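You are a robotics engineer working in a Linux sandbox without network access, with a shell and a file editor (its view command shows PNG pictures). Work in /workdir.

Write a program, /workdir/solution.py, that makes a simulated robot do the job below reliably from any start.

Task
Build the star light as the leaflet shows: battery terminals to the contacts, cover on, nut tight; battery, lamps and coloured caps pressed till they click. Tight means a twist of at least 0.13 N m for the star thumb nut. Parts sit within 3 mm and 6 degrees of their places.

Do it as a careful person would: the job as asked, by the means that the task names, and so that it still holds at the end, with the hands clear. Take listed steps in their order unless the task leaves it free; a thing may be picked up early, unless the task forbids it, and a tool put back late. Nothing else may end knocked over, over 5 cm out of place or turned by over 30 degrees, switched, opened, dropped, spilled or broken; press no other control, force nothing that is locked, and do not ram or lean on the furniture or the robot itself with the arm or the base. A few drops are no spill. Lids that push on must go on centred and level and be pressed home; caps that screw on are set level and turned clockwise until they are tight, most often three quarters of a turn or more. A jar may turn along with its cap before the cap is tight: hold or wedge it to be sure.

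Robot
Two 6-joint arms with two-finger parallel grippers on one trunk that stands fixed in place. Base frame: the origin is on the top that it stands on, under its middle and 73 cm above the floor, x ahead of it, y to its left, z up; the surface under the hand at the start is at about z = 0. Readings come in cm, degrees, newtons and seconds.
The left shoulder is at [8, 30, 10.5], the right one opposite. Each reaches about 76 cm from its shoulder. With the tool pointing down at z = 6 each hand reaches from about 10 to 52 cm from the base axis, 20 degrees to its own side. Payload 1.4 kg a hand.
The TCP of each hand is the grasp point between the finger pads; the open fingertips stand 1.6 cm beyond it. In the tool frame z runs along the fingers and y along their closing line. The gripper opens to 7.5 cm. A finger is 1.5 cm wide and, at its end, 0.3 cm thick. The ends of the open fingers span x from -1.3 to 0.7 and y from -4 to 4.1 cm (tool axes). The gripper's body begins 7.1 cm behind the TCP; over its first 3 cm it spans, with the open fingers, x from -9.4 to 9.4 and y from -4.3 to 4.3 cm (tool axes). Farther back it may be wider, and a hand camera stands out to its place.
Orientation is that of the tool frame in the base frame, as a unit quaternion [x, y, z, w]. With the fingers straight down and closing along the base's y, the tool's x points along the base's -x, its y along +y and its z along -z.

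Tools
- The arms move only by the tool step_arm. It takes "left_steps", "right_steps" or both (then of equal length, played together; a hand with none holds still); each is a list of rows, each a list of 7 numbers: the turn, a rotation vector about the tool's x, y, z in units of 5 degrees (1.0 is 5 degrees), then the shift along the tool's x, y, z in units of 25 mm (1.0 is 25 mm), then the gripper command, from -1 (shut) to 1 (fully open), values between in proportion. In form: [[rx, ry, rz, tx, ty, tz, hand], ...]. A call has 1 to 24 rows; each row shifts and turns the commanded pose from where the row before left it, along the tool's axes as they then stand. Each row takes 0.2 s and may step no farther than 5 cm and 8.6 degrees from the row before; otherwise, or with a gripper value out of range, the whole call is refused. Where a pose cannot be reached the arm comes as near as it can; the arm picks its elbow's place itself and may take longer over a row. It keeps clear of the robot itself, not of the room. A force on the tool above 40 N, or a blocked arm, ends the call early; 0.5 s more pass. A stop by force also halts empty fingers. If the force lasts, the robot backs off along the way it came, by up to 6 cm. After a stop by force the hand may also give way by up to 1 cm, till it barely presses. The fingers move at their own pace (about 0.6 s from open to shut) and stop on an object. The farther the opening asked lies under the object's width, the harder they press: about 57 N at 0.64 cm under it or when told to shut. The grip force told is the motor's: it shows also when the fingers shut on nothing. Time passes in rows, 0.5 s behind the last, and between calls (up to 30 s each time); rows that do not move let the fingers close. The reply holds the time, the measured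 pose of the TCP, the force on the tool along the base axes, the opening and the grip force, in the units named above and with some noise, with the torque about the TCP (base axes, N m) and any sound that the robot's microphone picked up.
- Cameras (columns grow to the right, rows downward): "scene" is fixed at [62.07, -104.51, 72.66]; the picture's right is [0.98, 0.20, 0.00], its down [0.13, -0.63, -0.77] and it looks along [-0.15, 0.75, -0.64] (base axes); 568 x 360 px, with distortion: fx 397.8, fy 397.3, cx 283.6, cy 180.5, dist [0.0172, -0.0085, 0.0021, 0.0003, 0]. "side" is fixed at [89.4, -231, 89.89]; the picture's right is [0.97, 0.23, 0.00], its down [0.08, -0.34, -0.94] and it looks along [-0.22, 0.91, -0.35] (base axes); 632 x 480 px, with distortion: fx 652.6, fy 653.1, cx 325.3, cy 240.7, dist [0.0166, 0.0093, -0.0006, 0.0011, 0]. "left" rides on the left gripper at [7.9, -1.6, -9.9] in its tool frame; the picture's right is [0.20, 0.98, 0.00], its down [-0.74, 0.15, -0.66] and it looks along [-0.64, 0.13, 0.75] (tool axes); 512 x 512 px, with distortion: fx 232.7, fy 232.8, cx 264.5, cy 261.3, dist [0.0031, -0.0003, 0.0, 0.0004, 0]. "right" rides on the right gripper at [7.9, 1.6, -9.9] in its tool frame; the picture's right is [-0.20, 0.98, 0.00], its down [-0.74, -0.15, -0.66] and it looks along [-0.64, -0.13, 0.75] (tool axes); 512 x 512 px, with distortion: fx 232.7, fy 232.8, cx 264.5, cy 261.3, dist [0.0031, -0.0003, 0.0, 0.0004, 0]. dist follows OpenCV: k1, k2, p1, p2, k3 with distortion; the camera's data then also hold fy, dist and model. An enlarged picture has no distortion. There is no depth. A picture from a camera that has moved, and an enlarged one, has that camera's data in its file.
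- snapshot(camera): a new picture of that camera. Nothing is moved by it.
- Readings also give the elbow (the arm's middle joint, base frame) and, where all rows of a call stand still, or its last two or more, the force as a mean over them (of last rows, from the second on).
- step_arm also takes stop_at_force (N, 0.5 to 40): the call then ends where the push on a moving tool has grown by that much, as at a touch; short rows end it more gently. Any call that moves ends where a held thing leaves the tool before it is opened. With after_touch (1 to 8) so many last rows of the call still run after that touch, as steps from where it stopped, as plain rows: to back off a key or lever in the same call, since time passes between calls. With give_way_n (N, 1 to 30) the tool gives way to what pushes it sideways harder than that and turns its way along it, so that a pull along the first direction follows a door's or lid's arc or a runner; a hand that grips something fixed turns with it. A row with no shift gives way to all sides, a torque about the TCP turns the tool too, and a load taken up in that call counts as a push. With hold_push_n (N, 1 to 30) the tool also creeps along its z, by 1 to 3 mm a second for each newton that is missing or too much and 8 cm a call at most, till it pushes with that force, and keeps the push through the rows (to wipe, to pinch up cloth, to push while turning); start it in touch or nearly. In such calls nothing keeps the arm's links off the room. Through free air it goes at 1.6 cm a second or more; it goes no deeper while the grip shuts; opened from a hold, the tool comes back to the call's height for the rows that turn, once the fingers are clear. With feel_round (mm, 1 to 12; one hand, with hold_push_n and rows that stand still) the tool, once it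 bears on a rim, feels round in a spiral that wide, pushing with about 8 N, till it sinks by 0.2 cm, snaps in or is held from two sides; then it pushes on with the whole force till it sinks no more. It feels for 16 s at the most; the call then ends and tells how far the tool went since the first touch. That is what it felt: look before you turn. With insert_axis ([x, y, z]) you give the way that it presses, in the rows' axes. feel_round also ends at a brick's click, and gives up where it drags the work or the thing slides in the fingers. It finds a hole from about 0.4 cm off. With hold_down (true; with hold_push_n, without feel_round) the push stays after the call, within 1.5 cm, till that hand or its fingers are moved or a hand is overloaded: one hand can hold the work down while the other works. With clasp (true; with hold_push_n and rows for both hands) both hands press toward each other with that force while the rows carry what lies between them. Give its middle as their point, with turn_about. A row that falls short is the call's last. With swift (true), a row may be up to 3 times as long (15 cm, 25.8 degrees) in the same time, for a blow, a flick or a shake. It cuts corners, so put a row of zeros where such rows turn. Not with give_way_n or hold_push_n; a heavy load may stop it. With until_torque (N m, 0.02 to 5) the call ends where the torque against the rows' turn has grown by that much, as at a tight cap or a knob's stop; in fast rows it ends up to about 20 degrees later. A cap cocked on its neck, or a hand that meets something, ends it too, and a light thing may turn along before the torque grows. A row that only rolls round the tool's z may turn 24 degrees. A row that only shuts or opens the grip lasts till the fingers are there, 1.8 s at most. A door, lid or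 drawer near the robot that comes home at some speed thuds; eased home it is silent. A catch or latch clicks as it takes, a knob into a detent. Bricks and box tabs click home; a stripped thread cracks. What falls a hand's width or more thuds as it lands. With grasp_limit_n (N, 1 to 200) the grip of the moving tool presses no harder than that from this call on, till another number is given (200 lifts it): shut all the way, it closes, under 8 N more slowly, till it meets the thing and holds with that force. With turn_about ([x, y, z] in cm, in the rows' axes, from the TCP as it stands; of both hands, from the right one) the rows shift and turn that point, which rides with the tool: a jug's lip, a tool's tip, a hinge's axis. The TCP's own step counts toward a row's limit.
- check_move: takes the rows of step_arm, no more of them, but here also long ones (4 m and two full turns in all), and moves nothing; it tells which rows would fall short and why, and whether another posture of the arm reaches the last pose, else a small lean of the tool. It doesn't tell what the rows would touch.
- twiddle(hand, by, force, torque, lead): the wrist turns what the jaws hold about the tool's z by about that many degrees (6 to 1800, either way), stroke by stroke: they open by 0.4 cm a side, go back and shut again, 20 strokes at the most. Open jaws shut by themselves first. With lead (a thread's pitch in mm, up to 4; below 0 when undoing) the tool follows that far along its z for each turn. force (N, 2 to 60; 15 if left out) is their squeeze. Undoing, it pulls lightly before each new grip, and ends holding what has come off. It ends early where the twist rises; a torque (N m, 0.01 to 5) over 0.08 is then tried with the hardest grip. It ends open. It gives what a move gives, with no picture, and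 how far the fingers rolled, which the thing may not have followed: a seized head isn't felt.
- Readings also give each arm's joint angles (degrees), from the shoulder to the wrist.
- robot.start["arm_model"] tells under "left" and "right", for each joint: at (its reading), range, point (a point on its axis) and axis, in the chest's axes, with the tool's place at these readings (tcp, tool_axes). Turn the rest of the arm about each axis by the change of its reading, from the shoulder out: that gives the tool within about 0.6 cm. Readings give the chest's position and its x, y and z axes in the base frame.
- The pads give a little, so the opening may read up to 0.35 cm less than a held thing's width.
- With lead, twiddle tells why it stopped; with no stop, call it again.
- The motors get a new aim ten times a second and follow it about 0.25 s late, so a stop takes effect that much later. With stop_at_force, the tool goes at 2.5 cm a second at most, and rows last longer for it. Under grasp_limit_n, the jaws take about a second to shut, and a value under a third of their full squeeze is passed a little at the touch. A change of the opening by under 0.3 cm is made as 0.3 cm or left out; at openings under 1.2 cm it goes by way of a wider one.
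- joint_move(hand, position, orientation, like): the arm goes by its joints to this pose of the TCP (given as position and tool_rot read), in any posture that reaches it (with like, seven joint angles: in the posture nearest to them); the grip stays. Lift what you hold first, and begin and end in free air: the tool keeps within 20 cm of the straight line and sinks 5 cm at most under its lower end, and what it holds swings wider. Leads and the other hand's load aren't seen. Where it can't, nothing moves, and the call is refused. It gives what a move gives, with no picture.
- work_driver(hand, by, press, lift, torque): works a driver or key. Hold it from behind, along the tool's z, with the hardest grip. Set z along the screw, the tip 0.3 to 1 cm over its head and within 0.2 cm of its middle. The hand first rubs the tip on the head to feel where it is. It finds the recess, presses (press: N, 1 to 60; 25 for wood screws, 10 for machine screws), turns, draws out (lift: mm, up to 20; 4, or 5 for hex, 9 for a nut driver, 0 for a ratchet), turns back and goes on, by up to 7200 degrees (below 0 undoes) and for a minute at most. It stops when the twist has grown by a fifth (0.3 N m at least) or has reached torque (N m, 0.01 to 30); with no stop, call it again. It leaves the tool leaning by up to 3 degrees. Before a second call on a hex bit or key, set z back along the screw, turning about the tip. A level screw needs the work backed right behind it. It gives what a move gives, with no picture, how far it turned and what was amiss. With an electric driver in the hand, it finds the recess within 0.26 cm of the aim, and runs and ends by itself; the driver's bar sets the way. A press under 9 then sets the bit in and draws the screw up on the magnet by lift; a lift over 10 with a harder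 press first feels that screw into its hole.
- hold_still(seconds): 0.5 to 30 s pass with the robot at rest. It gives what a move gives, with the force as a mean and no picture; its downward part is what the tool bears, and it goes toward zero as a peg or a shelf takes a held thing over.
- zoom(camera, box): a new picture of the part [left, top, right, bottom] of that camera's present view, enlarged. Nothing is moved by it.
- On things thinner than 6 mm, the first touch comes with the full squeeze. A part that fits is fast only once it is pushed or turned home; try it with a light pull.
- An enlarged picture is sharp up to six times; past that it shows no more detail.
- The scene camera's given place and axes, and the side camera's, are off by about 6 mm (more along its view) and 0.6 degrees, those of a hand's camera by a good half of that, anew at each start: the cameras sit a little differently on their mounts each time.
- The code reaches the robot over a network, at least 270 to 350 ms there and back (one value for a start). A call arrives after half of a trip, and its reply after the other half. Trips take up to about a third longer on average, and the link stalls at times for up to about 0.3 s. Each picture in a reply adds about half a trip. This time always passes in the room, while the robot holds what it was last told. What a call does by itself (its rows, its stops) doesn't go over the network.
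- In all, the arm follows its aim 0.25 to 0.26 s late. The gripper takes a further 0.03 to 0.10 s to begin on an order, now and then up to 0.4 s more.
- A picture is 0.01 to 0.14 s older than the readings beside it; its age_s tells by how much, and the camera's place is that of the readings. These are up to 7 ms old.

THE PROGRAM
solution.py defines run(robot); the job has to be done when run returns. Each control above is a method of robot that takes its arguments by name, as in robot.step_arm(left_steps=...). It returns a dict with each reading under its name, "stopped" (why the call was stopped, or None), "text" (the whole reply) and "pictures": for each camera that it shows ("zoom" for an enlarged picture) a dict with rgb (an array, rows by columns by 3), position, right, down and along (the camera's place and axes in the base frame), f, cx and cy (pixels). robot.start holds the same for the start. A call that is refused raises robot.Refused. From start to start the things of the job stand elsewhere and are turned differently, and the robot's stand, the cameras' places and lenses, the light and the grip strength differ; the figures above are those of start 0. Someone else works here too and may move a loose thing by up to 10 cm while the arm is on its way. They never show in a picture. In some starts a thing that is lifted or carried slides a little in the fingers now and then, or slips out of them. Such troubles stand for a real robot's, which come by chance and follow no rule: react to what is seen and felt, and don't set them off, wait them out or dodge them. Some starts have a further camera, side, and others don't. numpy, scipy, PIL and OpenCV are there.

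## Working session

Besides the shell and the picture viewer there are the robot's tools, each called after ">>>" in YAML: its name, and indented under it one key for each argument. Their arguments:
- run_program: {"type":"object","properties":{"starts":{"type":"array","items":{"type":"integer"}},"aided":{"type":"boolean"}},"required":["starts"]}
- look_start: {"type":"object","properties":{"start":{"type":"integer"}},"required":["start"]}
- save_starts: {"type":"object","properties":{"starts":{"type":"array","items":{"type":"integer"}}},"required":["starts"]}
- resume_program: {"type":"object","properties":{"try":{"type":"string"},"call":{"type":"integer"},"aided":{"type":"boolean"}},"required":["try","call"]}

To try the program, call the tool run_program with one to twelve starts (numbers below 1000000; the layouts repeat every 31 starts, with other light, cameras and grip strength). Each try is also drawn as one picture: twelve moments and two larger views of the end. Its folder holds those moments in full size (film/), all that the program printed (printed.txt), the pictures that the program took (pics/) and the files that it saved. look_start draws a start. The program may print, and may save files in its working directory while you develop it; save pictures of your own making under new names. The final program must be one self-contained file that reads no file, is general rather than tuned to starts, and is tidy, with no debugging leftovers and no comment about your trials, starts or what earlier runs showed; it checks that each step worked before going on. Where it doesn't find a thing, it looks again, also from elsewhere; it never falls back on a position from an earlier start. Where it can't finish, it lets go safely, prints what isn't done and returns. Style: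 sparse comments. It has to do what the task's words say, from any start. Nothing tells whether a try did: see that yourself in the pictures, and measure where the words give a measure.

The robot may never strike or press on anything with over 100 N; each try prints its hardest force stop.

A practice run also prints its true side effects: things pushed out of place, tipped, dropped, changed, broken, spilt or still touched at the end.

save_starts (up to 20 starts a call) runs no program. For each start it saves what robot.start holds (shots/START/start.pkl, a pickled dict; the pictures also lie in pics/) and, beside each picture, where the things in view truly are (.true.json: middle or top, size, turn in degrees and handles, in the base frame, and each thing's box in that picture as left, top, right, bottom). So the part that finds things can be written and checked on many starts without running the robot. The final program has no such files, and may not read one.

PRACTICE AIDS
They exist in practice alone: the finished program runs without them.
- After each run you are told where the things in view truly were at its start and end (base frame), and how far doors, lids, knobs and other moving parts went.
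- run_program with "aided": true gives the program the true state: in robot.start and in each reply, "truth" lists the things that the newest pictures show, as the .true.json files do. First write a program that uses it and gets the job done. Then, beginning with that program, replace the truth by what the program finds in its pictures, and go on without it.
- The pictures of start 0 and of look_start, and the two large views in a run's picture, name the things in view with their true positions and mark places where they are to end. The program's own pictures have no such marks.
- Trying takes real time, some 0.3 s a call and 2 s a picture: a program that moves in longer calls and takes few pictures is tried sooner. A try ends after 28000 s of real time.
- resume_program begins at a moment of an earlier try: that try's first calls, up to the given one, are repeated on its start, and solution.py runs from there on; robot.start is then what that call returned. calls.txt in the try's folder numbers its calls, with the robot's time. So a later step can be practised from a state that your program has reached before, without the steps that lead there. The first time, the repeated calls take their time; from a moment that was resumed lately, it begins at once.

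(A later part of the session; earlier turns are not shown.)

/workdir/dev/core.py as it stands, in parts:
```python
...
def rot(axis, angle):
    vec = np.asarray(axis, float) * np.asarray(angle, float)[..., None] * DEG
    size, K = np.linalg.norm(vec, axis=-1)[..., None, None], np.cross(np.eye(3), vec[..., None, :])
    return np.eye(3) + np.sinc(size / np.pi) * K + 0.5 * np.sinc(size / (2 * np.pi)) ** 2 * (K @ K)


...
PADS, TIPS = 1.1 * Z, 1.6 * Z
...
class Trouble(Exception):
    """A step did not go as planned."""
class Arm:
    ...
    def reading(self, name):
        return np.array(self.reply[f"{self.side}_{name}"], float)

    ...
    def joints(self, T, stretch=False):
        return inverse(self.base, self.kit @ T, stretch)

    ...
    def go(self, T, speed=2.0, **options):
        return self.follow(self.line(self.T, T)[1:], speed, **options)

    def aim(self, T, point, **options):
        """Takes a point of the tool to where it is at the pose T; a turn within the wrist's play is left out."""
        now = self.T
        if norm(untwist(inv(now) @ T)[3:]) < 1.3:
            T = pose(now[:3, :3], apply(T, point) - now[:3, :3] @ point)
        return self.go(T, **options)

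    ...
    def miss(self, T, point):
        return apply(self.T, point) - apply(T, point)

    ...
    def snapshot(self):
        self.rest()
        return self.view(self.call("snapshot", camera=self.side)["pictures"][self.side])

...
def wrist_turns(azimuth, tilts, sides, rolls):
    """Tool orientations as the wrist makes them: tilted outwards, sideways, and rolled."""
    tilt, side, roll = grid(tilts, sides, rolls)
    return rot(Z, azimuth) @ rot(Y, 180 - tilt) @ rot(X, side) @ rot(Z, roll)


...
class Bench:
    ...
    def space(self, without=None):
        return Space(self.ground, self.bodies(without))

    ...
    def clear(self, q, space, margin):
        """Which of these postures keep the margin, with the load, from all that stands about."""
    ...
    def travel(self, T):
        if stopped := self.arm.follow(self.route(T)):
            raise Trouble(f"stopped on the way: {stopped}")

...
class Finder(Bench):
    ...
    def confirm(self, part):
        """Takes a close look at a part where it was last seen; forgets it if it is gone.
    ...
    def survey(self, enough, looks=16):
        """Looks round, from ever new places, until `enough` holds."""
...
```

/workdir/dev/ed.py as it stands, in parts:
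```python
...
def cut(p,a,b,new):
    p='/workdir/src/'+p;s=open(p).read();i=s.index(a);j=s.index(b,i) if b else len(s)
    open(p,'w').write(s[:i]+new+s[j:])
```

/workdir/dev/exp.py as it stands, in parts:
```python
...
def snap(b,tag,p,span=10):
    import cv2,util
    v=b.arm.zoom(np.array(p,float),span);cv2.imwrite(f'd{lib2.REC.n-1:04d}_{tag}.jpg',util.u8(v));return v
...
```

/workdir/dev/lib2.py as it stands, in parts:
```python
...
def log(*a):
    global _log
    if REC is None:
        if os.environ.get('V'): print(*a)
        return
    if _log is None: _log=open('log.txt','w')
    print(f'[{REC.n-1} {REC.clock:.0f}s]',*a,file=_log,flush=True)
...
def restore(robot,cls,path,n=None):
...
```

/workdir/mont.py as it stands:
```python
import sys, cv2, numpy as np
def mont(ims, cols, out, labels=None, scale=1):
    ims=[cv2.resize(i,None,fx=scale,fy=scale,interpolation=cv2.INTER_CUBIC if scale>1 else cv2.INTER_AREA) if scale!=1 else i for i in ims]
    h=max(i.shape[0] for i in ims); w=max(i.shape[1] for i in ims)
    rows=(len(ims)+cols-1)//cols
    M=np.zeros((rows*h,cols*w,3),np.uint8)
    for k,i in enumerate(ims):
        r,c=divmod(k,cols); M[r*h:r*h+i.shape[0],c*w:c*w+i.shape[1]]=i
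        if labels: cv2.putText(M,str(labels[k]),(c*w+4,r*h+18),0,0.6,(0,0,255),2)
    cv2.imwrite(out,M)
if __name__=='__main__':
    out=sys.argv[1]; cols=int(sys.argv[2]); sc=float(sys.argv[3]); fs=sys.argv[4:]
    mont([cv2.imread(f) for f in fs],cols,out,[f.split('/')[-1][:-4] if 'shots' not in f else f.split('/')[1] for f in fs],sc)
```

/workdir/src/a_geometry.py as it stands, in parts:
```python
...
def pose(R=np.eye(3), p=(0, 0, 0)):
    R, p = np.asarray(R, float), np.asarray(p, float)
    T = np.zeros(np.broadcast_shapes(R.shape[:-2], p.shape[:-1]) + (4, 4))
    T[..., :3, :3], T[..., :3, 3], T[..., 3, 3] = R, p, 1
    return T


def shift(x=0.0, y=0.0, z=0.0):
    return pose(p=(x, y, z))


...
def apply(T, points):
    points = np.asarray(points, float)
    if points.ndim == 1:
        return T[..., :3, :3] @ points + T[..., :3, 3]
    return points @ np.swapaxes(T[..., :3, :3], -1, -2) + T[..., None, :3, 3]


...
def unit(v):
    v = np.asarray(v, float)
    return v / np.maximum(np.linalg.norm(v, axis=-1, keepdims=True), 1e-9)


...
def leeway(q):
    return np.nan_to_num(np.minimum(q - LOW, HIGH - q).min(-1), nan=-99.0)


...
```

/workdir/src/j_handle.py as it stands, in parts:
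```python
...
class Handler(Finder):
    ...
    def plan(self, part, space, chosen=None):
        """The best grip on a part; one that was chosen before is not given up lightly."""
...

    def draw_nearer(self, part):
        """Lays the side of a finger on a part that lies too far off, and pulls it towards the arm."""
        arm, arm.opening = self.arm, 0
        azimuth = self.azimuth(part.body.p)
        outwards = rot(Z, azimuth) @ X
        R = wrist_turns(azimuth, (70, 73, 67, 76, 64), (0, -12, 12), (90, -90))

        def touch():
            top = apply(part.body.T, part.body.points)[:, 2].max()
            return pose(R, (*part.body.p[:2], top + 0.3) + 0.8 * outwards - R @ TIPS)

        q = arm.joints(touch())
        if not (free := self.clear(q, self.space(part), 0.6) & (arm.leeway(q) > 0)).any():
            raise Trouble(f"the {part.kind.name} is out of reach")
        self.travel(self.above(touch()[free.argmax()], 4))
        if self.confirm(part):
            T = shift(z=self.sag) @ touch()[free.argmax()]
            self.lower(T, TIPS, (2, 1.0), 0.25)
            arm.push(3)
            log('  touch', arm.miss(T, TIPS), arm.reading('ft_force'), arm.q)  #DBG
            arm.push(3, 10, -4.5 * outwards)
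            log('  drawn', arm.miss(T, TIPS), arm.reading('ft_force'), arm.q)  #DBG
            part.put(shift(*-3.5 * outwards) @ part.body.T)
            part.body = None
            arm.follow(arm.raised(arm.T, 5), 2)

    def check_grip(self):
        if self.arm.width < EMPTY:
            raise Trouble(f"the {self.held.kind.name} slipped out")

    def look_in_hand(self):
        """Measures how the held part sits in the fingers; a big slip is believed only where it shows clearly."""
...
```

```bash
cd /workdir && cat src/k_fit.py src/l_job.py; cat build.py; cat dev/wrap_full.py; cat dev/exp.py; cat L
```

```text
# ------------------------------------------------------------ fitting parts

# The nut is turned in strokes from this roll of the wrist. The torque read includes the wrist's own friction.
FIRST_ROLL, STROKE, TIGHT = -100, 205, 0.28


def unwound(q):
    return np.abs(q[:, 5] - FIRST_ROLL) / 10


class Fitter(Handler):
    """Brings parts to their places on the star and makes them fast."""

    def move_star(self, T):
        T = pose(rot(Z, heading(T[:3, 0])), (*T[:2, 3], 0))
        for part in self.parts:
            if part.place is not None:
                part.put(T @ inv(self.star.T) @ part.body.T)
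        self.star = STAR.at(T)
        self.lay_ground()

    def sight(self, place):
        """Where a place lies as seen from here, and a close picture of it. The star may have slid on its board."""
        arm, whole = self.arm, self.arm.snapshot()
        load = [self.held.kind.shape.at(arm.T @ self.held.in_hand)] if self.held else []
        others = self.scenery()[1:] + load
        fit = Fit(self.star, [whole], others, [0.4, 0.4, 0.1, 0.3, 0.3, 1.5], reaches=(12, 6, 4), step=4)
        if fit.support < 0.5:
            fit = Fit(self.star, [whole], others, [2, 2, 0.1, 0.3, 0.3, 10], reaches=(60, 40, 24, 12, 6, 4), step=4)
        if fit.support < 0.45:
            raise Trouble("the star was not seen")
        self.move_star(fit.T)
        point = apply(self.star.T, place[:3, 3])
        close = arm.zoom(point, 11)
        fit = Fit(STAR.at(fit.T), [whole, close.crop(point, 12, 35)], self.scenery()[1:] + load,
                  [0.15, 0.15, 0.1, 0.4, 0.4, 0.4], pose(p=point), (5, 4, 3), step=4)
        log('sight', round(fit.support, 2), fit.count, untwist(fit.T)); dump(close, 'sight', [STAR.at(fit.T)], self.scenery()[1:] + load)  #DBG
        return fit.T @ place, close

    def awkwardness(self, place, space):
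        """How hard a socket is to reach with a lamp that was taken up lying, and so is held slantwise."""
        slantwise = self.final_grips(LAMP) & (np.abs(LAMP.grips[:, 2, 0] - 0.7) < 0.1)
        return np.minimum(self.grips_at(LAMP, self.goal(place), space, slantwise).cost[slantwise], 12).mean()

    def choose_place(self):
        """The free place for the held part and the way to hold it there; a lamp held upright takes a hard one."""
        kind, space, options = self.held.kind, self.space(), []
        for place, slack in itertools.product(self.free_places(kind), (0, 0.3) if kind.is_round else (0,)):
            grip = self.holding_at(shift(z=slack) @ self.goal(place), space, unwound if kind is NUT else None)
            cost = grip.cost + 10 * slack - (0.6 * self.awkwardness(place, space) if kind is LAMP else 0)
            options.append((cost, place, grip._replace(T=shift(z=-slack) @ inv(SHORT) @ grip.T)))
        log('bring', kind.name, np.array([o[0] for o in options]), min(options, key=lambda o: o[0])[2].T[:3, 2])  #DBG
        return min(options, key=lambda option: option[0])[1:]

    def bring(self):
        """Holds the part above a free place; returns that, the tool's pose with the part seated, and the opening."""
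        arm, part = self.arm, self.held
        kind = part.kind
        for _ in range(4):
            place, grip = self.choose_place()
            if not np.isfinite(grip.cost):
                return None
            T, before = grip.T, part.in_hand
            if norm(untwist(inv(self.above(T, kind.hover)) @ arm.T) / (1.5, 1.5, 1.5, 12, 12, 12)) > 1:
                self.travel(self.above(T, kind.hover + 0.8))
            arm.aim(self.above(T, kind.hover), before[:3, 3])
            self.look_in_hand()
            if norm((part.in_hand - before)[:3, 3]) < 0.5 and angle_between(before[:3, 2], part.in_hand[:3, 2]) < 6:
                break
        P = inv(self.star.T @ place) @ T @ before
        P = self.sight(place)[0] @ P
        if kind.is_round:
            held = T[:3, :3] @ part.in_hand[:3, :3]
            P = pose(swing(held[:, 2], P[:3, 2]) @ held, P[:3, 3])
        return place, P @ inv(part.in_hand), grip.opening

    def clicked(self):
        return "snap" in self.arm.heard

    def sink(self, T):
        """Lowers the held part into its place, feeling round for it if it bears on a rim."""
        arm, kind = self.arm, self.held.kind
        tip, arm.heard = apply(self.held.in_hand, kind.tip), ""
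        heights = np.linspace(kind.hover, kind.entry + 0.4, int(kind.hover - kind.entry) + 2)[1:]
        if self.lower(T, tip, heights, np.inf) and not arm.dip(shift(z=kind.entry) @ T, tip, 0.5, stop_at_force=8):
            height = kind.entry - 0.5
            while height > 0.3 and arm.height_over(T, tip) < height + 0.4:
                log('  sink', round(height, 1), arm.miss(T, tip), round(arm.height_over(T, tip), 2), arm.reading('ft_force'))  #DBG
                height -= 0.35
                if arm.aim(shift(z=height) @ T, tip, stop_at_force=8):
                    break
        log('  dipped', arm.miss(T, tip), round(arm.height_over(T, tip), 2), arm.reading('ft_force'))  #DBG
        arm.push(5)
        log('  sunk', arm.miss(T, tip), round(arm.height_over(T, tip), 2), arm.reading('ft_force'))  #DBG
        for reach in (2.5, 4):
            if arm.height_over(T, tip) < kind.inside or self.clicked() or arm.width < EMPTY:
                break
            arm.push(8, 3, feel_round=reach)
            log('  felt', arm.miss(T, tip), round(arm.height_over(T, tip), 2), arm.reading('ft_force'))  #DBG
        self.check_grip()
        return arm.height_over(T, tip) < kind.inside + 0.15 or self.clicked()

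    def press(self, forces=(10, 17, 24, 30, 30)):
        """Presses ever harder till the part clicks."""
        for force in forces:
            if self.clicked() or self.arm.push(force):
                break
            log('  press', force, self.arm.T[:3, 3], self.arm.reading('ft_force'), self.arm.width)  #DBG
        self.arm.push(2, 3)
        return self.clicked()

    def check_seat(self, part):
        """Looks whether a part is in its place; returns that place as seen from here."""
        goal, view = self.sight(part.place)
        kind, others = part.kind, self.scenery(part)
        views = [view.crop(goal[:3, 3], 2 * kind.radius + 4, 45 / kind.radius ** 0.7)]
        fit = rated(Fit(kind.shape.at(goal), views, others, [0.2, 0.2, 0.2, 3, 3, 3], reaches=(16, 8, 4, 3), step=4),
                    kind, views, others)
        off = untwist(inv(goal) @ fit.T)
        log('sits', kind.name, round(fit.merit, 2), round(fit.support, 2), off); dump(view, 'sits', [kind.shape.at(fit.T)], others)  #DBG
        if fit.merit < 0.25 or norm(off[:2]) > 0.4 or norm(off[3:5]) > 10:
            part.place = None
            self.confirm(part)
            raise Trouble(f"the {kind.name} does not sit right")
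        return goal

    def leave(self, part, opening, home):
        """Lets go of a part in its place and checks it."""
        self.let_go(opening)
        self.check_seat(part)
        if not home:
            raise Trouble(f"the {part.kind.name} is not home")
        part.fitted = True

    def fit(self):
        """Puts the held part in its place; tells whether that could be tried in this grip."""
        part, brought = self.held, self.bring()
        if brought is None:
            return False
        kind, (place, T, opening) = part.kind, brought
        if not self.sink(T) or kind is BATTERY and not self.press() and part.failures % 3 < 2:
            raise Trouble(f"the {kind.name} did not go in")
        part.place = place
        part.put(self.star.T @ place)
        if kind is NUT:
            self.leave(part, 4, self.tighten(part))
        elif kind in (COVER, BATTERY) or self.clicked():
            self.leave(part, opening, kind is COVER or self.clicked())
        elif kind is LAMP and T[2, 2] < -0.94:
            self.leave(part, opening, self.press())
        else:
            self.let_go(opening)
        return True

    def make_fast(self, part):
        """Finishes a part that stands loose in its place."""
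        if part.kind is NUT:
            self.take_hold(part, NUT.squeeze, unwound)
            self.leave(part, 4, self.tighten(part))
        elif part.kind is LAMP and part.failures % 3 != 1:
            opening, space = self.take_hold(part, 35), self.space()
            hardest = max((self.awkwardness(place, space) for place in self.free_places(LAMP)), default=0)
            if not self.clicked() and hardest > self.awkwardness(part.place, space) + 3:
                part.place = part.body = None
                self.lift(4)
            else:
                self.leave(part, opening, self.press())
        else:
            self.press_with_tips(part)

    def take_hold(self, part, squeeze, dislike=None):
        """Grips from above a part that stands in its place; returns the opening that there is room for."""
        arm, kind, P = self.arm, part.kind, self.star.T @ part.place
        upright = self.final_grips(kind) & (kind.grips[:, 2, 2] < -0.95)
        choice = self.grips_at(kind, P, self.space(part), upright, dislike)
        grip = choice.best(kind.grip_costs - 10 * choice.T[:, 2, 2] ** 2 - 3 * choice.T[:, 2, 3])[1]
        if not np.isfinite(grip.cost):
            raise Trouble(f"no grip on the {kind.name}")
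        arm.opening = grip.opening
        self.travel(self.above(grip.T, 4))
        seen = shift(z=0.2) @ self.check_seat(part)
        self.grasp(part, grip._replace(T=part.body.T @ inv(P) @ grip.T), seen @ inv(part.body.T), squeeze)
        return grip.opening

    def press_with_tips(self, part):
        arm, kind = self.arm, part.kind
        leans = np.array([np.eye(3)] + [rot(axis, angle) for axis in (X, Y) for angle in (12, -12)])
        turns = (rot(Z, np.arange(0, 10 if kind.is_round else 360, 10))[:, None] @ leans).reshape(-1, 3, 3)
        touches = pose(turns @ rot(X, 180), kind.shape.points[:, 2].max() * Z) @ pose(p=-TIPS)
        choice = Choice(arm, self.space(part), kind.tools(self.goal(part.place), touches), np.zeros(len(touches)))
        touch = choice.best(-30 * choice.T[:, 2, 2] ** 2)[1]
        if not np.isfinite(touch.cost):
            raise Trouble(f"no way to press the {kind.name}")
        T, arm.opening = inv(self.goal(part.place)) @ touch.T, 0
        self.travel(self.above(touch.T, 2.5))
        T = self.check_seat(part) @ T
        self.lower(T, TIPS, (1.3, 0.5))
        home = self.press()
        log('  pressed', arm.miss(T, TIPS))  #DBG
        if not home and part.failures % 3 == 2:
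            part.place = None
            raise Trouble(f"the {kind.name} did not click")
        self.leave(part, 0, home)

    def stroke(self, T, axis):
        """Turns the gripped nut clockwise; the push keeps the star from turning along. Tells if it is tight."""
        arm, angles = self.arm, np.linspace(0, STROKE, 42)
        arm.push(6, 4)
        T = shift(z=arm.miss(T, PADS)[2]) @ T
        path = arm.joints(pose(p=axis) @ pose(rot(Z, -angles)) @ pose(p=-axis) @ T, True)
        stopped = arm.follow(path[1:], until_torque=0.18, hold_push_n=6)
        log('  stroke', arm.miss(T, PADS), arm.reading('torque'), arm.width, arm.q[5])  #DBG
        for _ in range(8 if stopped and arm.width > EMPTY else 0):
            arm.send([(0, 0, 0, 0, 0, 3)] + [(0,) * 6] * 2, hold_push_n=6)
            log('  twist', arm.reading('torque'), arm.width, arm.q[5])  #DBG
            if arm.reading("torque")[2] > TIGHT:
                return True
        return False

    def tighten(self, nut):
        arm = self.arm
        R = self.holding_at(self.goal(nut.place), self.space(), unwound).T[:3, :3]
        R = rot(Z, heading(R[:, 0])) @ rot(X, 180)
        for _ in range(20):
            T = arm.T
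            if self.stroke(T, apply(T, nut.in_hand[:3, 3])):
                return True
            arm.set_opening(4)
            self.held, nut.in_hand = None, shift(*nut.in_hand[:2, 3], 1.25)
            T = pose(R, nut.body.p) @ inv(nut.in_hand)
            T[2, 3] = nut.place[2, 3] + 1.25
            angles = np.linspace((heading(R[:, 0]) - heading(arm.T[:3, 0])) % 360, 0, 42)
            arm.follow(arm.joints(pose(p=nut.body.p) @ pose(rot(Z, -angles)) @ pose(p=-nut.body.p) @ T, True))
            T = pose(R, self.sight(nut.place)[0][:3, 3]) @ inv(nut.in_hand)
            arm.aim(T, PADS)
            log('  regrip', arm.miss(T, PADS))  #DBG
            arm.set_opening(0, grasp_limit_n=NUT.squeeze)
            if arm.width < 1.8:
                raise Trouble("the nut was not gripped")
            self.held = nut
        return False
# ---------------------------------------------------------------- the job

class Builder(Fitter):
    """Works through the leaflet's steps."""

    def easiest(self, parts):
        """The part to take up next and the grip on it; it may be one that lies in the way of these."""
        grips = [self.plan(part, self.space(part)) for part in parts]
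        k = np.argmin([grip.cost + 3 * part.failures for part, grip in zip(parts, grips)])
        part = self.current = parts[k]
        log('CHOOSE', part.kind.name, np.array([grip.cost for grip in grips]))  #DBG
        if np.isfinite(grips[k].cost):
            return part, grips[k]
        alone = self.plan(part, Space(self.ground, [other.body for other in self.parts if other.fitted]))
        for other in self.loose() if np.isfinite(alone.cost) else []:
            rooms = Space(0 * self.ground, [other.body]).hand_rooms(alone.T, alone.width, 1.0, 0.4)
            if other is not part and min(rooms) < 0.1 and np.isfinite((grip := self.plan(other, self.space(other))).cost):
                return other, grip
        part.body = None
        raise Trouble(f"no grip on the {part.kind.name}")

    def advance(self, todo):
        """Does the next thing that one of these parts needs."""
        if self.held:
            if self.held not in todo or not self.fit():
                self.set_down()
        elif lost := [part for part in self.missing() if not part.searched]:
            self.survey(lambda: all(part.body for part in lost), 5)
            for part in lost:
                part.searched = not part.body
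        elif placed := [part for part in todo if part.place is not None]:
            self.current = placed[0]
            self.make_fast(placed[0])
        elif seen := [part for part in todo if part.body]:
            part, grip = self.easiest(seen)
            if not self.pick(part, grip) or part not in todo:
                self.set_down()
        else:
            self.survey(lambda: any(part.body for part in todo))
            if not any(part.body for part in todo):
                raise Trouble(f"the {todo[0].kind.name} was not found")

    def recover(self):
        """Gets the hand free after a step went wrong."""
        arm, part = self.arm, self.held
        arm.send(np.zeros((4, 6)))
        if part and (arm.width < EMPTY or part.place is not None):
            if part.place is None:
                part.last_seen = apply(arm.T, PADS)
            self.held = None
        if not self.held and arm.opening == 0 and arm.width > EMPTY:
            arm.set_opening(min(arm.width + 1, FULL_OPEN))
        if (height := apply(arm.T, TIPS)[2]) < 9:
            self.lift(min(10 - height, 4.5))

    def complete(self, group):
        troubles = 0
        for _ in range(12 * len(group) + 12):
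            todo = [part for part in group if not part.fitted]
            if not todo:
                return
            self.current = self.held or todo[0]
            try:
                self.advance(todo)
                checkpoint(self, [p.kind.name for p in self.parts if p.fitted][-1:])  #DBG
            except Trouble as trouble:
                log('TROUBLE', trouble); print('trouble:', trouble)  #DBG
                troubles += 1
                self.current.failures += 1
                self.recover()
                if troubles > 5 + 2 * len(group):
                    raise
        raise Trouble(f"the {self.current.kind.name} could not be brought to its place")

    def build(self):
        self.park_other_arm()
        self.calibrate()
        self.survey(lambda: not self.missing())
        checkpoint(self, 'surveyed')  #DBG
        self.assemble()

    def assemble(self):
        for kinds in ([BATTERY], [COVER], [NUT], [LAMP], CAPS.values()):
            self.complete([part for part in self.parts if part.kind in kinds])

    def withdraw(self):
        """Lays down what is still held and takes the hand clear of the work."""
        arm = self.arm
        for _ in range(3 * (self.perches is not None)):
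            try:
                if self.held:
                    self.set_down()
                return self.travel(arm.tool(self.perches[effort(self.perches, arm.q).argmin()]))
            except Trouble:
                self.recover()
        if self.held:
            arm.go(shift(z=-arm.T[2, 3]) @ arm.T, stop_at_force=8)
            self.let_go(arm.width + 1)


def run(robot):
    builder = Builder(robot)
    robot.bench = builder  #DBG
    try:
        builder.build()
    except Trouble as trouble:
        print(f"Stopped: {trouble}.")
    finally:
        builder.withdraw()
    left = [part.kind.name for part in builder.parts if not part.fitted]
    print(f"Not fitted: {', '.join(left)}." if left else "The star light is built.")
import glob,sys,re
src="\n\n".join(open(f).read().rstrip()+"\n" for f in sorted(glob.glob('/workdir/src/*.py')))
open('/workdir/dev/core.py','w').write(src.replace('DEG = np.pi / 180','from lib2 import log, dump, checkpoint\nDEG = np.pi / 180'))
clean="".join(l for l in src.splitlines(True) if '#DBG' not in l)
open('/workdir/dev/clean.py','w').write(clean)
if 'sol' in sys.argv: open('/workdir/solution.py','w').write(clean)
import sys; sys.path.insert(0,'/workdir/dev')
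from exp import *
import core
def run(robot):
    core.run(Rec(robot))
from lib2 import *
from core import *
import lib2
def show(b,tag,T,pt=np.array([0,0,1.])):
    a=b.arm;log(tag,'miss',a.miss(T,pt),'rot',untwist(inv(T)@a.T)[3:],'F',a.reading('ft_force'),'w',a.width)
def text(b): log('   TEXT',b.arm.reply['text'].replace('\n',' | ')[:900]);log('   KEYS',list(b.arm.reply))
def snap(b,tag,p,span=10):
    import cv2,util
    v=b.arm.zoom(np.array(p,float),span);cv2.imwrite(f'd{lib2.REC.n-1:04d}_{tag}.jpg',util.u8(v));return v
def side(b,tag,p,cam='scene',half=30):
    import cv2
    v=View(b.robot.start['pictures'][cam]|{'rgb':np.zeros((360,568,3),np.uint8)});x,y=v.project(apply(b.arm.kit,np.array(p,float)))
    r=b.robot.zoom(camera=cam,box=[int(x-half*1.5),int(y-half),int(x+half*1.5),int(y+half)]);cv2.imwrite(f'd{lib2.REC.n-1:04d}_{tag}.jpg',r['pictures']['zoom']['rgb'][:,:,::-1])
def fetch(b,part,goals):
    for _ in range(4):
        if b.pick(part,goals): return
        b.set_down(goals)
def begin(robot,cls):
    robot=Rec(robot);b=robot.bench=cls(robot)
    b.park_other_arm();b.calibrate();b.survey(lambda: not b.missing());checkpoint(b,'surveyed');return b
def tx(b): 
    r=b.arm.reply;log('   R',{k.replace('right_',''):v for k,v in r.items() if not k.startswith('left') and k not in('truth','text','pictures','chest position','chest axes','right_elbow','right_tool_rot','clock','right_ft_force','right_position')})
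def truth(b,*names):
    r=b.robot.snapshot(camera='right');t=r.get('truth')
    if isinstance(t,dict): t=sum((v for v in t.values() if isinstance(v,list)),[])
    log('   TRUTH',[(x['name'][-9:],x['centre'],x['yaw'],x['tilt']) for x in t if any(n in x['name'] for n in names) and abs(x['centre'][0]-42.5)<13 and abs(x['centre'][1]+18)<13])
#!/bin/bash
# L run_start [from-pattern]
f=/workdir/runs/$1/log.txt
sed -n "/${2:-CHECKPOINT surveyed}/,\$p" $f | sed 's/np.float64//g; s/  */ /g' | cut -c1-${3:-220}
```

```bash
cd /workdir && cat dev/lib2.py dev/ed.py dev/fake.py dev/t42.py; cat solution.py; ls runs | tail -20; cat runs/028_start14/log.txt | cut -c1-220 | head -60
```

```text
import sys,pickle,time,os
sys.path[:0]=['/workdir/dev']
import numpy as np
np.set_printoptions(suppress=True,linewidth=250,precision=2)
_log=None;REC=None
def log(*a):
    global _log
    if REC is None:
        if os.environ.get('V'): print(*a)
        return
    if _log is None: _log=open('log.txt','w')
    print(f'[{REC.n-1} {REC.clock:.0f}s]',*a,file=_log,flush=True)
def dump(v,name,bodies,others,**kw):
    if REC is None: return
    import cv2,util
    im=util.draw(v,bodies,others,1,step=6);cv2.imwrite(f'd{REC.n-1:04d}_{name}.jpg',im)
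    pickle.dump(dict(kw,png=cv2.imencode('.png',util.u8(v))[1],T=v.T,f=v.f,centre=v.centre,tool=v.hand[0].T,gap=REC.gap,gain=REC.bench.arm.gain,bodies=[b.T for b in bodies],parts=[(p.kind.name,p.body and p.body.T) for p in REC.bench.parts]),open(f'd{REC.n-1:04d}_{name}.pkl','wb'))
class Rec:
    """wraps robot, records all replies (pictures lie in pics/)"""
    def __init__(s,robot):
        global REC
        REC=s;s.robot=robot;s.start=robot.start;s.Refused=robot.Refused;s.n=0;s.f=open('calls.pkl','wb');s.clock=0;s.gap=7.5;s.save('start',{},robot.start)
    def save(s,name,kw,r):
        d={k:v for k,v in r.items() if k!='pictures'};d['pictures']={k:{a:b for a,b in v.items() if a!='rgb'} for k,v in r.get('pictures',{}).items()}
        pickle.dump((s.n,name,kw,d),s.f);s.f.flush();s.n+=1;s.last=r;s.clock=r.get('clock',s.clock);s.gap=r.get('right_grip_width',s.gap)
        if r.get('stopped'): log('   STOP',name,r['stopped'])
        for k,v in r.items():
            if 'sound' in k or 'hear' in k or 'micro' in k: log('   SOUND',k,v)
    def __getattr__(s,name):
        def call(**kw):
            r=getattr(s.robot,name)(**kw);s.save(name,kw,r);return r
        return call
def checkpoint(b,tag=''):
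    if REC is None: return
    a,c=b.arm,b.calibration
    st=dict(n=REC.n,start=REC.start,arm={k:v for k,v in vars(a).items() if k not in('robot',)},cal={k:v for k,v in vars(c).items() if k!='arm'},
        parts=[{k:(v.T if k=='body' and v else v) for k,v in vars(p).items() if k!='kind'} for p in b.parts],held=b.held and b.parts.index(b.held),perches=b.perches,lookouts=None,star=b.star.T)
    st['start']={**REC.start,'pictures':{k:{**v,'rgb':np.zeros(v['rgb'].shape[:2]+(0,),np.uint8)} for k,v in REC.start['pictures'].items()}}
    pickle.dump(st,open(f'cp{REC.n-1}.pkl','wb'));log('CHECKPOINT',tag)
def restore(robot,cls,path,n=None):
    import core
    st=pickle.load(open(path,'rb'));r=Rec(robot);r.start=st['start'];r.n=st['n'] if n is None else n+1;b=r.bench=cls(r);vars(b.arm).update(st['arm'])
    if 'right_position' in robot.start: b.arm.reply=robot.start
    b.calibration=core.Calibration.__new__(core.Calibration);vars(b.calibration).update(st['cal'],arm=b.arm)
    for p,d in zip(b.parts,st['parts']):
        vars(p).update(d);p.body=None if d['body'] is None else p.kind.shape.at(d['body'])
        if p.place is not None: p.place=min(p.kind.places,key=lambda x:np.abs(x-p.place).sum())
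    b.held=None if st['held'] is None else b.parts[st['held']];b.perches=st['perches'];b.lookouts=st['lookouts'];b.star=core.STAR.at(st.get('star',np.eye(4)));b.lay_ground()
    return b
def sub(p,*pairs):
    p='/workdir/src/'+p;s=open(p).read()
    for a,b in zip(pairs[::2],pairs[1::2]):
        assert a in s,(p,a)
        s=s.replace(a,b)
    open(p,'w').write(s)
def cut(p,a,b,new):
    p='/workdir/src/'+p;s=open(p).read();i=s.index(a);j=s.index(b,i) if b else len(s)
    open(p,'w').write(s[:i]+new+s[j:])
from util import *
class FakeRobot:
    def __init__(s,n): s.start=pickle.load(open(f'/workdir/shots/{n}/start.pkl','rb'))
LAY=pickle.load(open('/workdir/dev/layouts.pkl','rb'))
def fake_bench(n,seed=0,cls=None):
    b=(cls or Bench)(FakeRobot(n));K=b.arm.kit=true_kit(f'start{n}');b.lay_ground();rng=np.random.default_rng(seed);b.parts=[]
    for t in LAY[n]:
        k=kind_of(t['name']);p=apply(inv(K),np.array(t['centre']));part=Part(k);yaw=t['yaw']+45
        if k.is_round: R=rot(Z,yaw+rng.choice([90,-90]))@rot(Y,t['tilt'])
        else: R=rot(Z,yaw)
        if t['tilt'] not in (0,90):
            d=terrain(b.ground,p[:2],k.radius+.3)[1]
            if d is not None: R=rot(Z,heading(d)+180*(t['tilt']<90))@rot(Y,t['tilt']) if k.is_round else rot(np.cross(Z,d),t['tilt'])@R
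        part.body=k.shape.at(pose(R,p));b.parts.append(part)
    return b
from fake import *
for n in sorted(LAY):
    for t in LAY[n]:
        c=np.array(t['centre']);d=c[:2]-(6,-30);r=norm(d)
        if r>67: print(n,t['name'],c,'r',r.round(1),'axis off radial',round(abs((t['yaw']+90-heading(d)+90)%180-90)),'tilt',t['tilt'])
import sys; sys.path.insert(0,'/workdir/dev')
from exp import *
def run(robot):
    b=restore(robot,Builder,'/workdir/runs/023_start14/cp808.pkl');a=b.arm
    p=[p for p in b.parts if not p.fitted][0]
    for i in range(2):
        log('at',apply(a.kit,p.body.p),p.body.T[:3,2]);b.draw_nearer(p)
        b.survey(lambda: p.body, 5)
        log('cost',b.plan(p,b.space(p)).cost)
    log('at',apply(a.kit,p.body.p),p.body.T[:3,2])
    b.assemble();b.withdraw()
021_start3
021_start7
021_start9
022_start0
022_start1
022_start10
022_start15
022_start17
022_start2
022_start4
022_start6
023_start1
023_start10
023_start14
023_start2
024_start1
025_start1
026_start1
027_start1
028_start14
[808 1509s] at [ 77.7  -43.09   1.53] [-0.92 -0.4  -0.  ]
[812 1518s] confirm green cap 0.71 0.49 [ 0.56  0.21  0.07 -0.48 -0.05 -0.  ] [43.27  8.3   1.34] [-1.  0.  0.]
[813 1521s]   lower 2 [-1.65 -0.98  1.14] [-0.52 -0.21 -0.35] [-8.9  2.1  0.9]
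[814 1522s]   lower 1.0 [-0.74 -0.64  0.44] [-0.5  -0.2  -0.34] [-8.4  3.5  1.5]
[815 1524s]   touch [-0.6  -0.49 -0.33] [-7.3  2.9  5.3] [-15.19  64.66  63.66 -18.88  85.31  88.86]
[816 1527s]   drawn [-3.82 -2.8  -1.42] [ 8.4 -1.5  2.4] [-15.54  58.15  83.11 -34.5   85.15  89.95]
[820 1534s] survey [-30.37  37.94  60.99  56.15  67.16  91.88] ['green cap']
[821 1534s] cand green cap [44.1   8.59  2.37] green cap 0.63 1
[821 1534s] cost 27.527867271849008
[821 1534s] at [ 78.08 -43.61   1.51] [-0.88 -0.48  0.  ]
[824 1541s] confirm green cap 0.66 0.46 [ 0.53 -0.24 -0.21  0.05 -0.09  0.01] [43.95  8.73  1.36] [-1.   -0.    0.01]
[825 1544s]   lower 2 [-1.38 -1.15  0.96] [-0.76  0.17  0.62] [-8.4  1.4  1.4]
[826 1545s]   lower 1.0 [-0.84 -0.53  0.28] [-0.8   0.2   0.54] [-9.7  1.5  1.8]
[827 1547s]   touch [-0.67 -0.33 -0.38] [-3.2 -0.9  3.9] [-14.91  67.07  59.52 -17.74  85.78  89.58]
[828 1550s]    STOP step_arm stopped in row 9 (right hand): the force on the tool passed its limit at 40 N (the readings are from after the stop); the commanded pose is now the measured one
[828 1550s]   drawn [-2.96 -1.8  -1.43] [-1.5  0.9  0.7] [-15.03  62.22  74.28 -29.43  85.6   90.47]
[832 1556s] survey [-30.37  37.94  60.99  56.15  67.16  91.88] ['green cap']
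[833 1556s] cand green cap [44.96  9.32  2.37] green cap 0.65 1
[833 1556s] cost 32.197995075067595
[833 1556s] at [ 79.16 -43.73   1.5 ] [-0.84 -0.55  0.  ]
[833 1556s] CHOOSE green cap [32.2]
[837 1565s] confirm green cap 0.55 0.43 [ 0.38 -0.24 -0.13 -0.2   0.03 -0.02] [44.7   9.37  1.51] [-1.  0.  0.]
[837 1565s] plan green cap 32.8 open 5.85 width 4.85 False tool z [ 0.8   0.39 -0.45] y [-0.02  0.78  0.63] [ 0.16  0.22  0.08 -0.12  0.12 -0.09]
[838 1571s]   lower 2.2 [ 0.4  -1.24  2.11] [-0.74 -0.83  0.13] [-11.3   2.    0.4]
[839 1572s]   lower 1.1 [-0.04 -0.92  0.4 ] [-0.23 -0.02 -0.11] [-5.9  0.6  1.9]
[840 1574s]   lower 0.5 [ 0.15 -0.1   0.93] [-1.49 -1.01 -0.16] [-11.4   2.1   1.2]
[841 1575s]   lower+ [ 0.04 -0.32  0.38] [ 0.39 -0.37 -0.37]
[842 1576s]   at grip [-0.02  0.01 -0.05] [ 0.54 -0.28 -0.49] [-9.9  2.2  0.9]
[843 1580s]   closed 0.0 4.85 10.9 [ 0.03 -0.08 -0.01]
[843 1580s] TROUBLE the green cap was not gripped
[848 1588s] survey [-30.37  37.94  60.99  56.15  67.16  91.88] ['green cap']
[849 1588s] cand green cap [46.55  9.71  2.37] green cap 0.63 1
[849 1588s] CHECKPOINT ['pink cap']
[849 1588s] CHOOSE green cap [inf]
[849 1588s] TROUBLE no grip on the green cap
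[853 1597s] survey [-30.37  37.94  60.99  56.15  67.16  91.88] ['green cap']
[854 1597s] cand green cap [46.44  9.8   2.37] green cap 0.62 1
[854 1597s] CHECKPOINT ['pink cap']
[854 1597s] CHOOSE green cap [inf]
[854 1597s] TROUBLE no grip on the green cap
[858 1606s] survey [-30.37  37.94  60.99  56.15  67.16  91.88] ['green cap']
[859 1606s] cand green cap [46.32  9.87  2.37] green cap 0.61 1
[859 1606s] CHECKPOINT ['pink cap']
[859 1606s] CHOOSE green cap [inf]
[859 1606s] TROUBLE no grip on the green cap
[863 1616s] survey [-30.37  37.94  60.99  56.15  67.16  91.88] ['green cap']
[864 1616s] cand green cap [46.3   9.87  2.37] green cap 0.61 1
[864 1616s] CHECKPOINT ['pink cap']
[864 1616s] CHOOSE green cap [inf]
[864 1616s] TROUBLE no grip on the green cap
[868 1625s] survey [-30.37  37.94  60.99  56.15  67.16  91.88] ['green cap']
[869 1625s] cand green cap [46.22  9.84  2.37] green cap 0.6 1
[869 1625s] CHECKPOINT ['pink cap']
[869 1625s] CHOOSE green cap [inf]
[869 1625s] TROUBLE no grip on the green cap
[873 1634s] survey [-30.37  37.94  60.99  56.15  67.16  91.88] ['green cap']
[874 1634s] cand green cap [46.42  9.87  2.37] green cap 0.64 1
[874 1634s] CHECKPOINT ['pink cap']
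[874 1634s] CHOOSE green cap [inf]
[874 1634s] TROUBLE no grip on the green cap
```

```bash
cd /workdir && cd dev && python3 t42.py | head -40; cat t20.py
```

```text
2 green lamp cap [ 73.9 -33.6   2.8] r 68.0 axis off radial 41 tilt 90
4 pink lamp cap [ 73.  -27.7   2.8] r 67.0 axis off radial 53 tilt 90
8 blue lamp cap [ 73.4 -30.6   2.8] r 67.4 axis off radial 83 tilt 90
11 red lamp cap [ 73.9 -40.2   2.3] r 68.7 axis off radial 90 tilt 143
13 red lamp cap [ 74.  -46.7   1.9] r 70.0 axis off radial 41 tilt 90
14 green lamp cap [ 78.9 -42.9   1.9] r 74.0 axis off radial 12 tilt 90
16 red lamp cap [ 70.4 -48.5   1.9] r 67.0 axis off radial 70 tilt 90
19 blue lamp cap [ 74.4 -36.9   2.3] r 68.7 axis off radial 81 tilt 143
20 green lamp cap [ 75.  -45.9   1.9] r 70.8 axis off radial 29 tilt 90
21 yellow lamp cap [ 78.8 -42.    1.9] r 73.8 axis off radial 12 tilt 90
23 blue lamp cap [ 75.3 -29.1   2.8] r 69.3 axis off radial 68 tilt 90
24 yellow lamp cap [ 73.  -27.2   2.8] r 67.1 axis off radial 63 tilt 90
24 blue lamp cap [ 74.5 -44.9   1.9] r 70.1 axis off radial 45 tilt 90
25 red lamp cap [ 74.  -30.1   2.8] r 68.0 axis off radial 44 tilt 90
26 green lamp cap [ 75.1 -30.7   2.8] r 69.1 axis off radial 41 tilt 90
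26 pink lamp cap [ 74.2 -43.6   1.9] r 69.5 axis off radial 48 tilt 90
29 pink lamp cap [ 76.4 -43.4   1.9] r 71.7 axis off radial 11 tilt 90
30 pink lamp cap [ 74.  -32.8   2.8] r 68.1 axis off radial 58 tilt 90
from fake import *
import time
for n in sorted(LAY)[int(sys.argv[1])::2]:
    b=fake_bench(n,cls=Builder);a=b.arm;out=[];t=time.time()
    a.reply=dict(a.reply,right_position=[35,-18,15],right_tool_rot=[0,1,0,0])
    for p in list(b.parts):
        g=b.plan(p,b.space(p));c=g.cost;base=apply(a.kit,p.body.p);r=norm((base-a.base)[:2])
        ax=a.kit[:3,:3]@p.body.T[:3,2]
        if c>15: out.append(f"{p.kind.name[:6]} c{c:.0f} r{r:.0f} kit{p.body.p[:2].round()} z{p.body.p[2]:.1f} ax{angle_between(ax,(base-a.base)*(1,1,0)):.0f}")
    print(n,f'{time.time()-t:.0f}s',' | '.join(out),flush=True)
```

```bash
cd /workdir && python3 build.py && cd dev && (timeout 560 python3 t20.py 0 > /tmp/t20_0.txt 2>&1 & timeout 560 python3 t20.py 1 > /tmp/t20_1.txt 2>&1; wait; cat /tmp/t20_0.txt /tmp/t20_1.txt | sort -n)
```

```text
0 6s green  c16 r66 kit[32. 10.] z2.8 ax102
1 8s pink c c16 r63 kit[32.  6.] z2.8 ax92
2 9s red ca c16 r65 kit[40. -4.] z1.9 ax85 | green  c20 r68 kit[33. 11.] z2.8 ax41 | lamp c20 r51 kit[-33.  15.] z1.7 ax120
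3 6s pink c c17 r65 kit[31.  9.] z2.8 ax57
4 6s 
6 7s red ca c15 r64 kit[ 43. -13.] z1.9 ax49 | green  c15 r65 kit[30. 11.] z2.8 ax34 | lamp c20 r55 kit[-22.  20.] z0.8 ax45
7 8s lamp c18 r31 kit[-38. -11.] z0.8 ax134 | red ca c15 r59 kit[34. -5.] z2.8 ax83 | blue c c19 r65 kit[32.  8.] z2.8 ax91
8 7s blue c c17 r67 kit[31. 13.] z2.8 ax83
9 7s green  c20 r67 kit[32. 11.] z2.8 ax157
10 7s red ca c17 r64 kit[31.  7.] z2.8 ax175
11 8s red ca c23 r69 kit[38.  7.] z2.3 ax90 | lamp c18 r55 kit[-24.  21.] z0.8 ax91
12 9s pink c c19 r65 kit[30. 11.] z2.8 ax88
13 9s red ca c22 r70 kit[42.  7.] z1.9 ax41 | pink c c16 r63 kit[28. 14.] z2.8 ax71
14 10s lamp c24 r54 kit[-30.  18.] z0.8 ax40 | green  c28 r74 kit[43.  8.] z1.9 ax168
15 7s yellow c20 r66 kit[32.  9.] z2.8 ax2 | lamp c18 r56 kit[-20.  22.] z0.8 ax89
16 8s red ca c20 r67 kit[41. -2.] z1.9 ax70 | lamp c20 r55 kit[-23.  21.] z0.8 ax113 | blue c c19 r66 kit[28. 14.] z2.8 ax69
17 9s blue c c16 r63 kit[31. 15.] z2.8 ax56
18 9s cover c17 r55 kit[-34.  18.] z1.8 ax82 | pink c c16 r64 kit[22. 15.] z2.8 ax83
19 10s blue c c15 r69 kit[36.  9.] z2.3 ax62
20 9s yellow c18 r67 kit[32. 11.] z2.8 ax11 | lamp c16 r30 kit[-39. -13.] z0.8 ax157
21 10s green  c19 r63 kit[26. 12.] z2.8 ax46 | yellow c27 r74 kit[42.  9.] z1.9 ax168
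22 7s green  c20 r66 kit[32.  9.] z2.8 ax122
23 10s cover c20 r52 kit[-22.  18.] z1.9 ax77 | blue c c22 r69 kit[31. 15.] z2.8 ax112
24 9s lamp c19 r50 kit[-29.  15.] z1.7 ax100 | yellow c18 r67 kit[28. 15.] z2.8 ax63
25 8s red ca c21 r68 kit[31. 14.] z2.8 ax44
26 11s green  c20 r69 kit[32. 14.] z2.8 ax41 | pink c c22 r70 kit[40.  4.] z1.9 ax48
27 8s lamp c16 r49 kit[-27.  19.] z0.8 ax88
28 9s yellow c17 r62 kit[34.  6.] z2.8 ax95
29 8s green  c19 r67 kit[28. 15.] z2.8 ax38 | pink c c24 r72 kit[42.  6.] z1.9 ax11
30 7s lamp c17 r49 kit[-18.  15.] z1.7 ax58 | pink c c20 r68 kit[33. 12.] z2.8 ax58
```

```bash
cd /workdir && cat > /tmp/e1.py <<'EOF'
import sys; sys.path.insert(0,'/workdir/dev')
from ed import *
cut('j_handle.py','    def draw_nearer','    def check_grip','''    def draw_nearer(self, part):
        """Lays the side of a finger on the far end of a part that lies too far off, and pulls it towards the arm."""
        arm, azimuth = self.arm, self.azimuth(part.body.p)
        outwards, arm.opening = rot(Z, azimuth) @ X, 0
        R = wrist_turns(azimuth, (67, 70, 73, 76), (0, -10, 10), (90, -90))

        def touches():
            axis, points = part.body.T[:3, 2] * (1, 1, 0), part.body.points @ part.body.T[:3, :3].T
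            away = unit(axis * (axis @ outwards)) if abs(axis @ outwards) > 0.6 else outwards
            top = points[points[:, 2] > points[:, 2].max() - 0.1]
            end = part.body.p + (top @ away).max() * away + (top[:, 2].max() + 0.8) * Z
            return np.vstack([pose(R, end + beyond * outwards - R @ TIPS) for beyond in (1.8, 1.2, 0.6, 0)]), away

        q = arm.joints(touches()[0])
        if not (free := self.clear(q, self.space(part), 0.6) & (arm.leeway(q) > 2)).any():
            raise Trouble(f"the {part.kind.name} is out of reach")
        self.travel(shift(z=3) @ touches()[0][free.argmax()])
        if self.confirm(part):
            T, away = touches()
            T = shift(z=self.sag) @ T[free.argmax()]
            for height in (1.5, 0):
                arm.aim(shift(z=height) @ T, TIPS, stop_at_force=15)
                log('  over', arm.miss(T, TIPS), arm.reading('ft_force'), arm.q, free.argmax())  #DBG
            arm.push(3)
            log('  touch', arm.miss(T, TIPS), arm.reading('ft_force'), arm.q)  #DBG
            arm.push(3, 10, -3.5 * away)
            log('  drawn', arm.miss(T, TIPS), arm.reading('ft_force'), arm.q)  #DBG
            arm.go(shift(z=4) @ arm.T)
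            part.body = None

''')
EOF
python3 /tmp/e1.py && python3 build.py && cat >> dev/exp.py <<'EOF'
def far(b,*names):
    r=b.robot.snapshot(camera='right');t=r.get('truth')
    if isinstance(t,dict): t=sum((v for v in t.values() if isinstance(v,list)),[])
    log('   TRUTH',[(x['name'][:6],x['centre'],x['yaw'],x['tilt']) for x in t or [] if any(n in x['name'] for n in names)])
EOF
cat > solution.py <<'EOF'
import sys; sys.path.insert(0,'/workdir/dev')
from exp import *
def run(robot):
    b=restore(robot,Builder,'/workdir/runs/023_start14/cp808.pkl');a=b.arm
    p=[p for p in b.parts if not p.fitted][0]
    push=a.push
    def spy(*k,**kw):
        r=push(*k,**kw);far(b,'green lamp cap');snap(b,'push',apply(a.T,TIPS),14);return r
    a.push=spy
    for i in range(2):
        log('at',apply(a.kit,p.body.p),p.body.T[:3,2]);b.draw_nearer(p);far(b,'green lamp cap')
        b.survey(lambda: p.body, 5)
        log('cost',b.plan(p,b.space(p)).cost)
    log('at',apply(a.kit,p.body.p),p.body.T[:3,2])
EOF
```

```text
(no output)
```

>>> resume_program:
  try: "023_start14"
  call: 808
  aided: true

```text
start 14: the program ran to its end; ended at 1568 s after 39 calls; force stops 0; side effects: none; picture: runs/029_start14/film.png
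truly, at the start (base frame, cm): star battery cover middle [19.9, 1.7, 2.1], turned -39.0 degrees; block battery middle [18.1, -11.0, 1.8], turned 114.0 degrees; star thumb nut middle [26.0, 4.0, 1.6], turned 88.0 degrees; push-in lamp middle [28.8, -1.9, 1.7], turned -71.0 degrees; red lamp cap middle [50.1, -46.0, 2.8], turned 138.0 degrees; push-in lamp middle [34.1, 16.2, 0.8], turned 9.0 degrees; green lamp cap middle [78.9, -42.9, 1.9], turned 68.0 degrees; push-in lamp middle [38.0, 7.4, 1.7], turned -142.0 degrees; yellow lamp cap middle [58.1, -43.5, 2.8], turned -141.0 degrees; push-in lamp middle [10.4, -2.7, 1.7], turned -64.0 degrees; blue lamp cap middle [69.1, -27.5, 2.8], turned 54.0 degrees; push-in lamp middle [60.5, -26.8, 1.7], turned -98.0 degrees; pink lamp cap middle [60.2, -57.6, 1.9], turned -2.0 degrees; kraft party bag middle [45.7, 23.1, 6.5]; favour jar lid middle [57.6, 8.1, 8.1], turned 135.0 degrees; favour jar middle [57.6, 8.1, 4.3], turned 135.0 degrees
truly, at the end (base frame, cm): star battery cover middle [42.6, -18.0, 3.6], turned -47.0 degrees; star thumb nut middle [44.6, -20.0, 5.5], turned -120.0 degrees; push-in lamp middle [50.4, -22.1, 4.2], turned -92.0 degrees; red lamp cap middle [48.9, -11.9, 4.8], turned 143.0 degrees; green lamp cap middle [74.6, -40.8, 1.9], turned 69.0 degrees; yellow lamp cap middle [41.2, -26.7, 4.8], turned 174.0 degrees; blue lamp cap middle [33.9, -19.4, 4.8], turned 14.0 degrees; pink lamp cap middle [38.7, -10.2, 4.8], turned -156.0 degrees; favour box middle [10.5, 58.2, 3.3], turned 50.0 degrees; leaflet middle [77.1, -11.4, 13.3], turned -44.0 degrees; star light case middle [43.7, -17.0, 3.3], turned -45.0 degrees; star light kit board middle [43.4, -17.5, 1.1], turned -45.0 degrees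; favour box middle [4.2, 51.6, 3.3], turned 42.0 degrees; basket middle [0.3, 56.1, 8.3], turned 44.0 degrees; kraft party bag middle [46.3, 23.0, 5.9]; favour box middle [-1.3, 45.9, 3.3], turned 47.0 degrees
```

```bash
cd /workdir && cut -c1-220 runs/029_start14/log.txt; ls runs/029_start14/*.jpg; python3 mont.py m.png 4 0.6 runs/029_start14/*_push.jpg
```

```text
[808 1509s] at [ 77.7  -43.09   1.53] [-0.92 -0.4  -0.  ]
[811 1515s] confirm green cap 0.68 0.41 [ 0.46 -0.15 -0.05  1.02 -0.07  0.01] [43.23  8.67  1.44] [-1.  0.  0.]
[812 1517s]   over [0.02 0.05 1.56] [-9.4  1.8  0.1] [ -9.55  75.69  33.08   2.38  80.83 -88.36] 9
[813 1519s]   over [-0.05  0.06 -0.03] [ 0.8 -0.2  2.5] [ -9.53  76.54  34.76   0.08  80.73 -88.41] 9
[815 1521s]    TRUTH [('green ', [78.9, -42.8, 1.9], 68.0, 89)]
[817 1523s]   touch [ 0.26  0.3  -1.2 ] [ 2.2 -0.4  1.7] [ -9.52  78.92  34.17  -3.24  80.7  -88.75]
[819 1526s]    TRUTH [('green ', [77.4, -41.9, 2.0], 73.0, 96)]
[821 1528s]   drawn [-2.1  -0.37 -0.86] [ 4.1 -1.2  5.8] [ -8.66  69.8   58.93 -25.32  81.58 -89.7 ]
[823 1530s]    TRUTH [('green ', [76.8, -41.7, 1.9], 68.0, 90)]
[826 1535s] survey [  -4.78   50.62   36.22   63.73   90.75 -102.62] ['green cap']
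[827 1535s] cand green cap [41.44  8.06  2.37] green cap 0.71 1
[827 1535s] cost 22.5567806234688
[827 1535s] at [ 75.98 -41.87   1.56] [-0.92 -0.39 -0.  ]
[831 1547s] confirm green cap 0.54 0.52 [ 0.02  0.34  0.46  0.48 -0.07 -0.01] [40.87  7.66  1.89] [-1.  0.  0.]
[832 1550s]   over [-0.04  0.01  1.25] [11.4 -2.4 -1. ] [-14.74  67.55  47.2   -0.86  85.44  88.42] 0
[833 1551s]   over [-0.09  0.16  0.78] [-8.   2.1  1.2] [-14.62  67.89  48.17  -2.76  85.43  88.42] 0
[835 1553s]    TRUTH [('green ', [76.8, -41.7, 1.9], 68.0, 90)]
[837 1555s]   touch [ 0.04  0.23 -0.95] [-4.3  1.   2.3] [-14.62  69.85  48.41  -5.07  85.4   88.55]
[839 1558s]    TRUTH [('green ', [74.9, -41.1, 1.9], 70.0, 92)]
[841 1560s]   drawn [-2.22 -0.57 -1.47] [ 6.1 -2.8  2.4] [-14.26  63.86  67.95 -24.49  85.35  89.85]
[843 1562s]    TRUTH [('green ', [74.6, -40.8, 1.9], 69.0, 90)]
[846 1567s] survey [-21.2   35.24  78.82  25.4   64.15  94.34] ['green cap']
[847 1567s] cand green cap [38.69  6.52  2.37] green cap 0.59 1
[847 1567s] cost 4.8587338289873605
[847 1567s] at [ 72.97 -41.3    1.57] [-0.91 -0.42  0.  ]
runs/029_start14/d0811_confirm.jpg
runs/029_start14/d0817_push.jpg
runs/029_start14/d0821_push.jpg
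runs/029_start14/d0827_found.jpg
runs/029_start14/d0831_confirm.jpg
runs/029_start14/d0837_push.jpg
runs/029_start14/d0841_push.jpg
runs/029_start14/d0847_found.jpg
```

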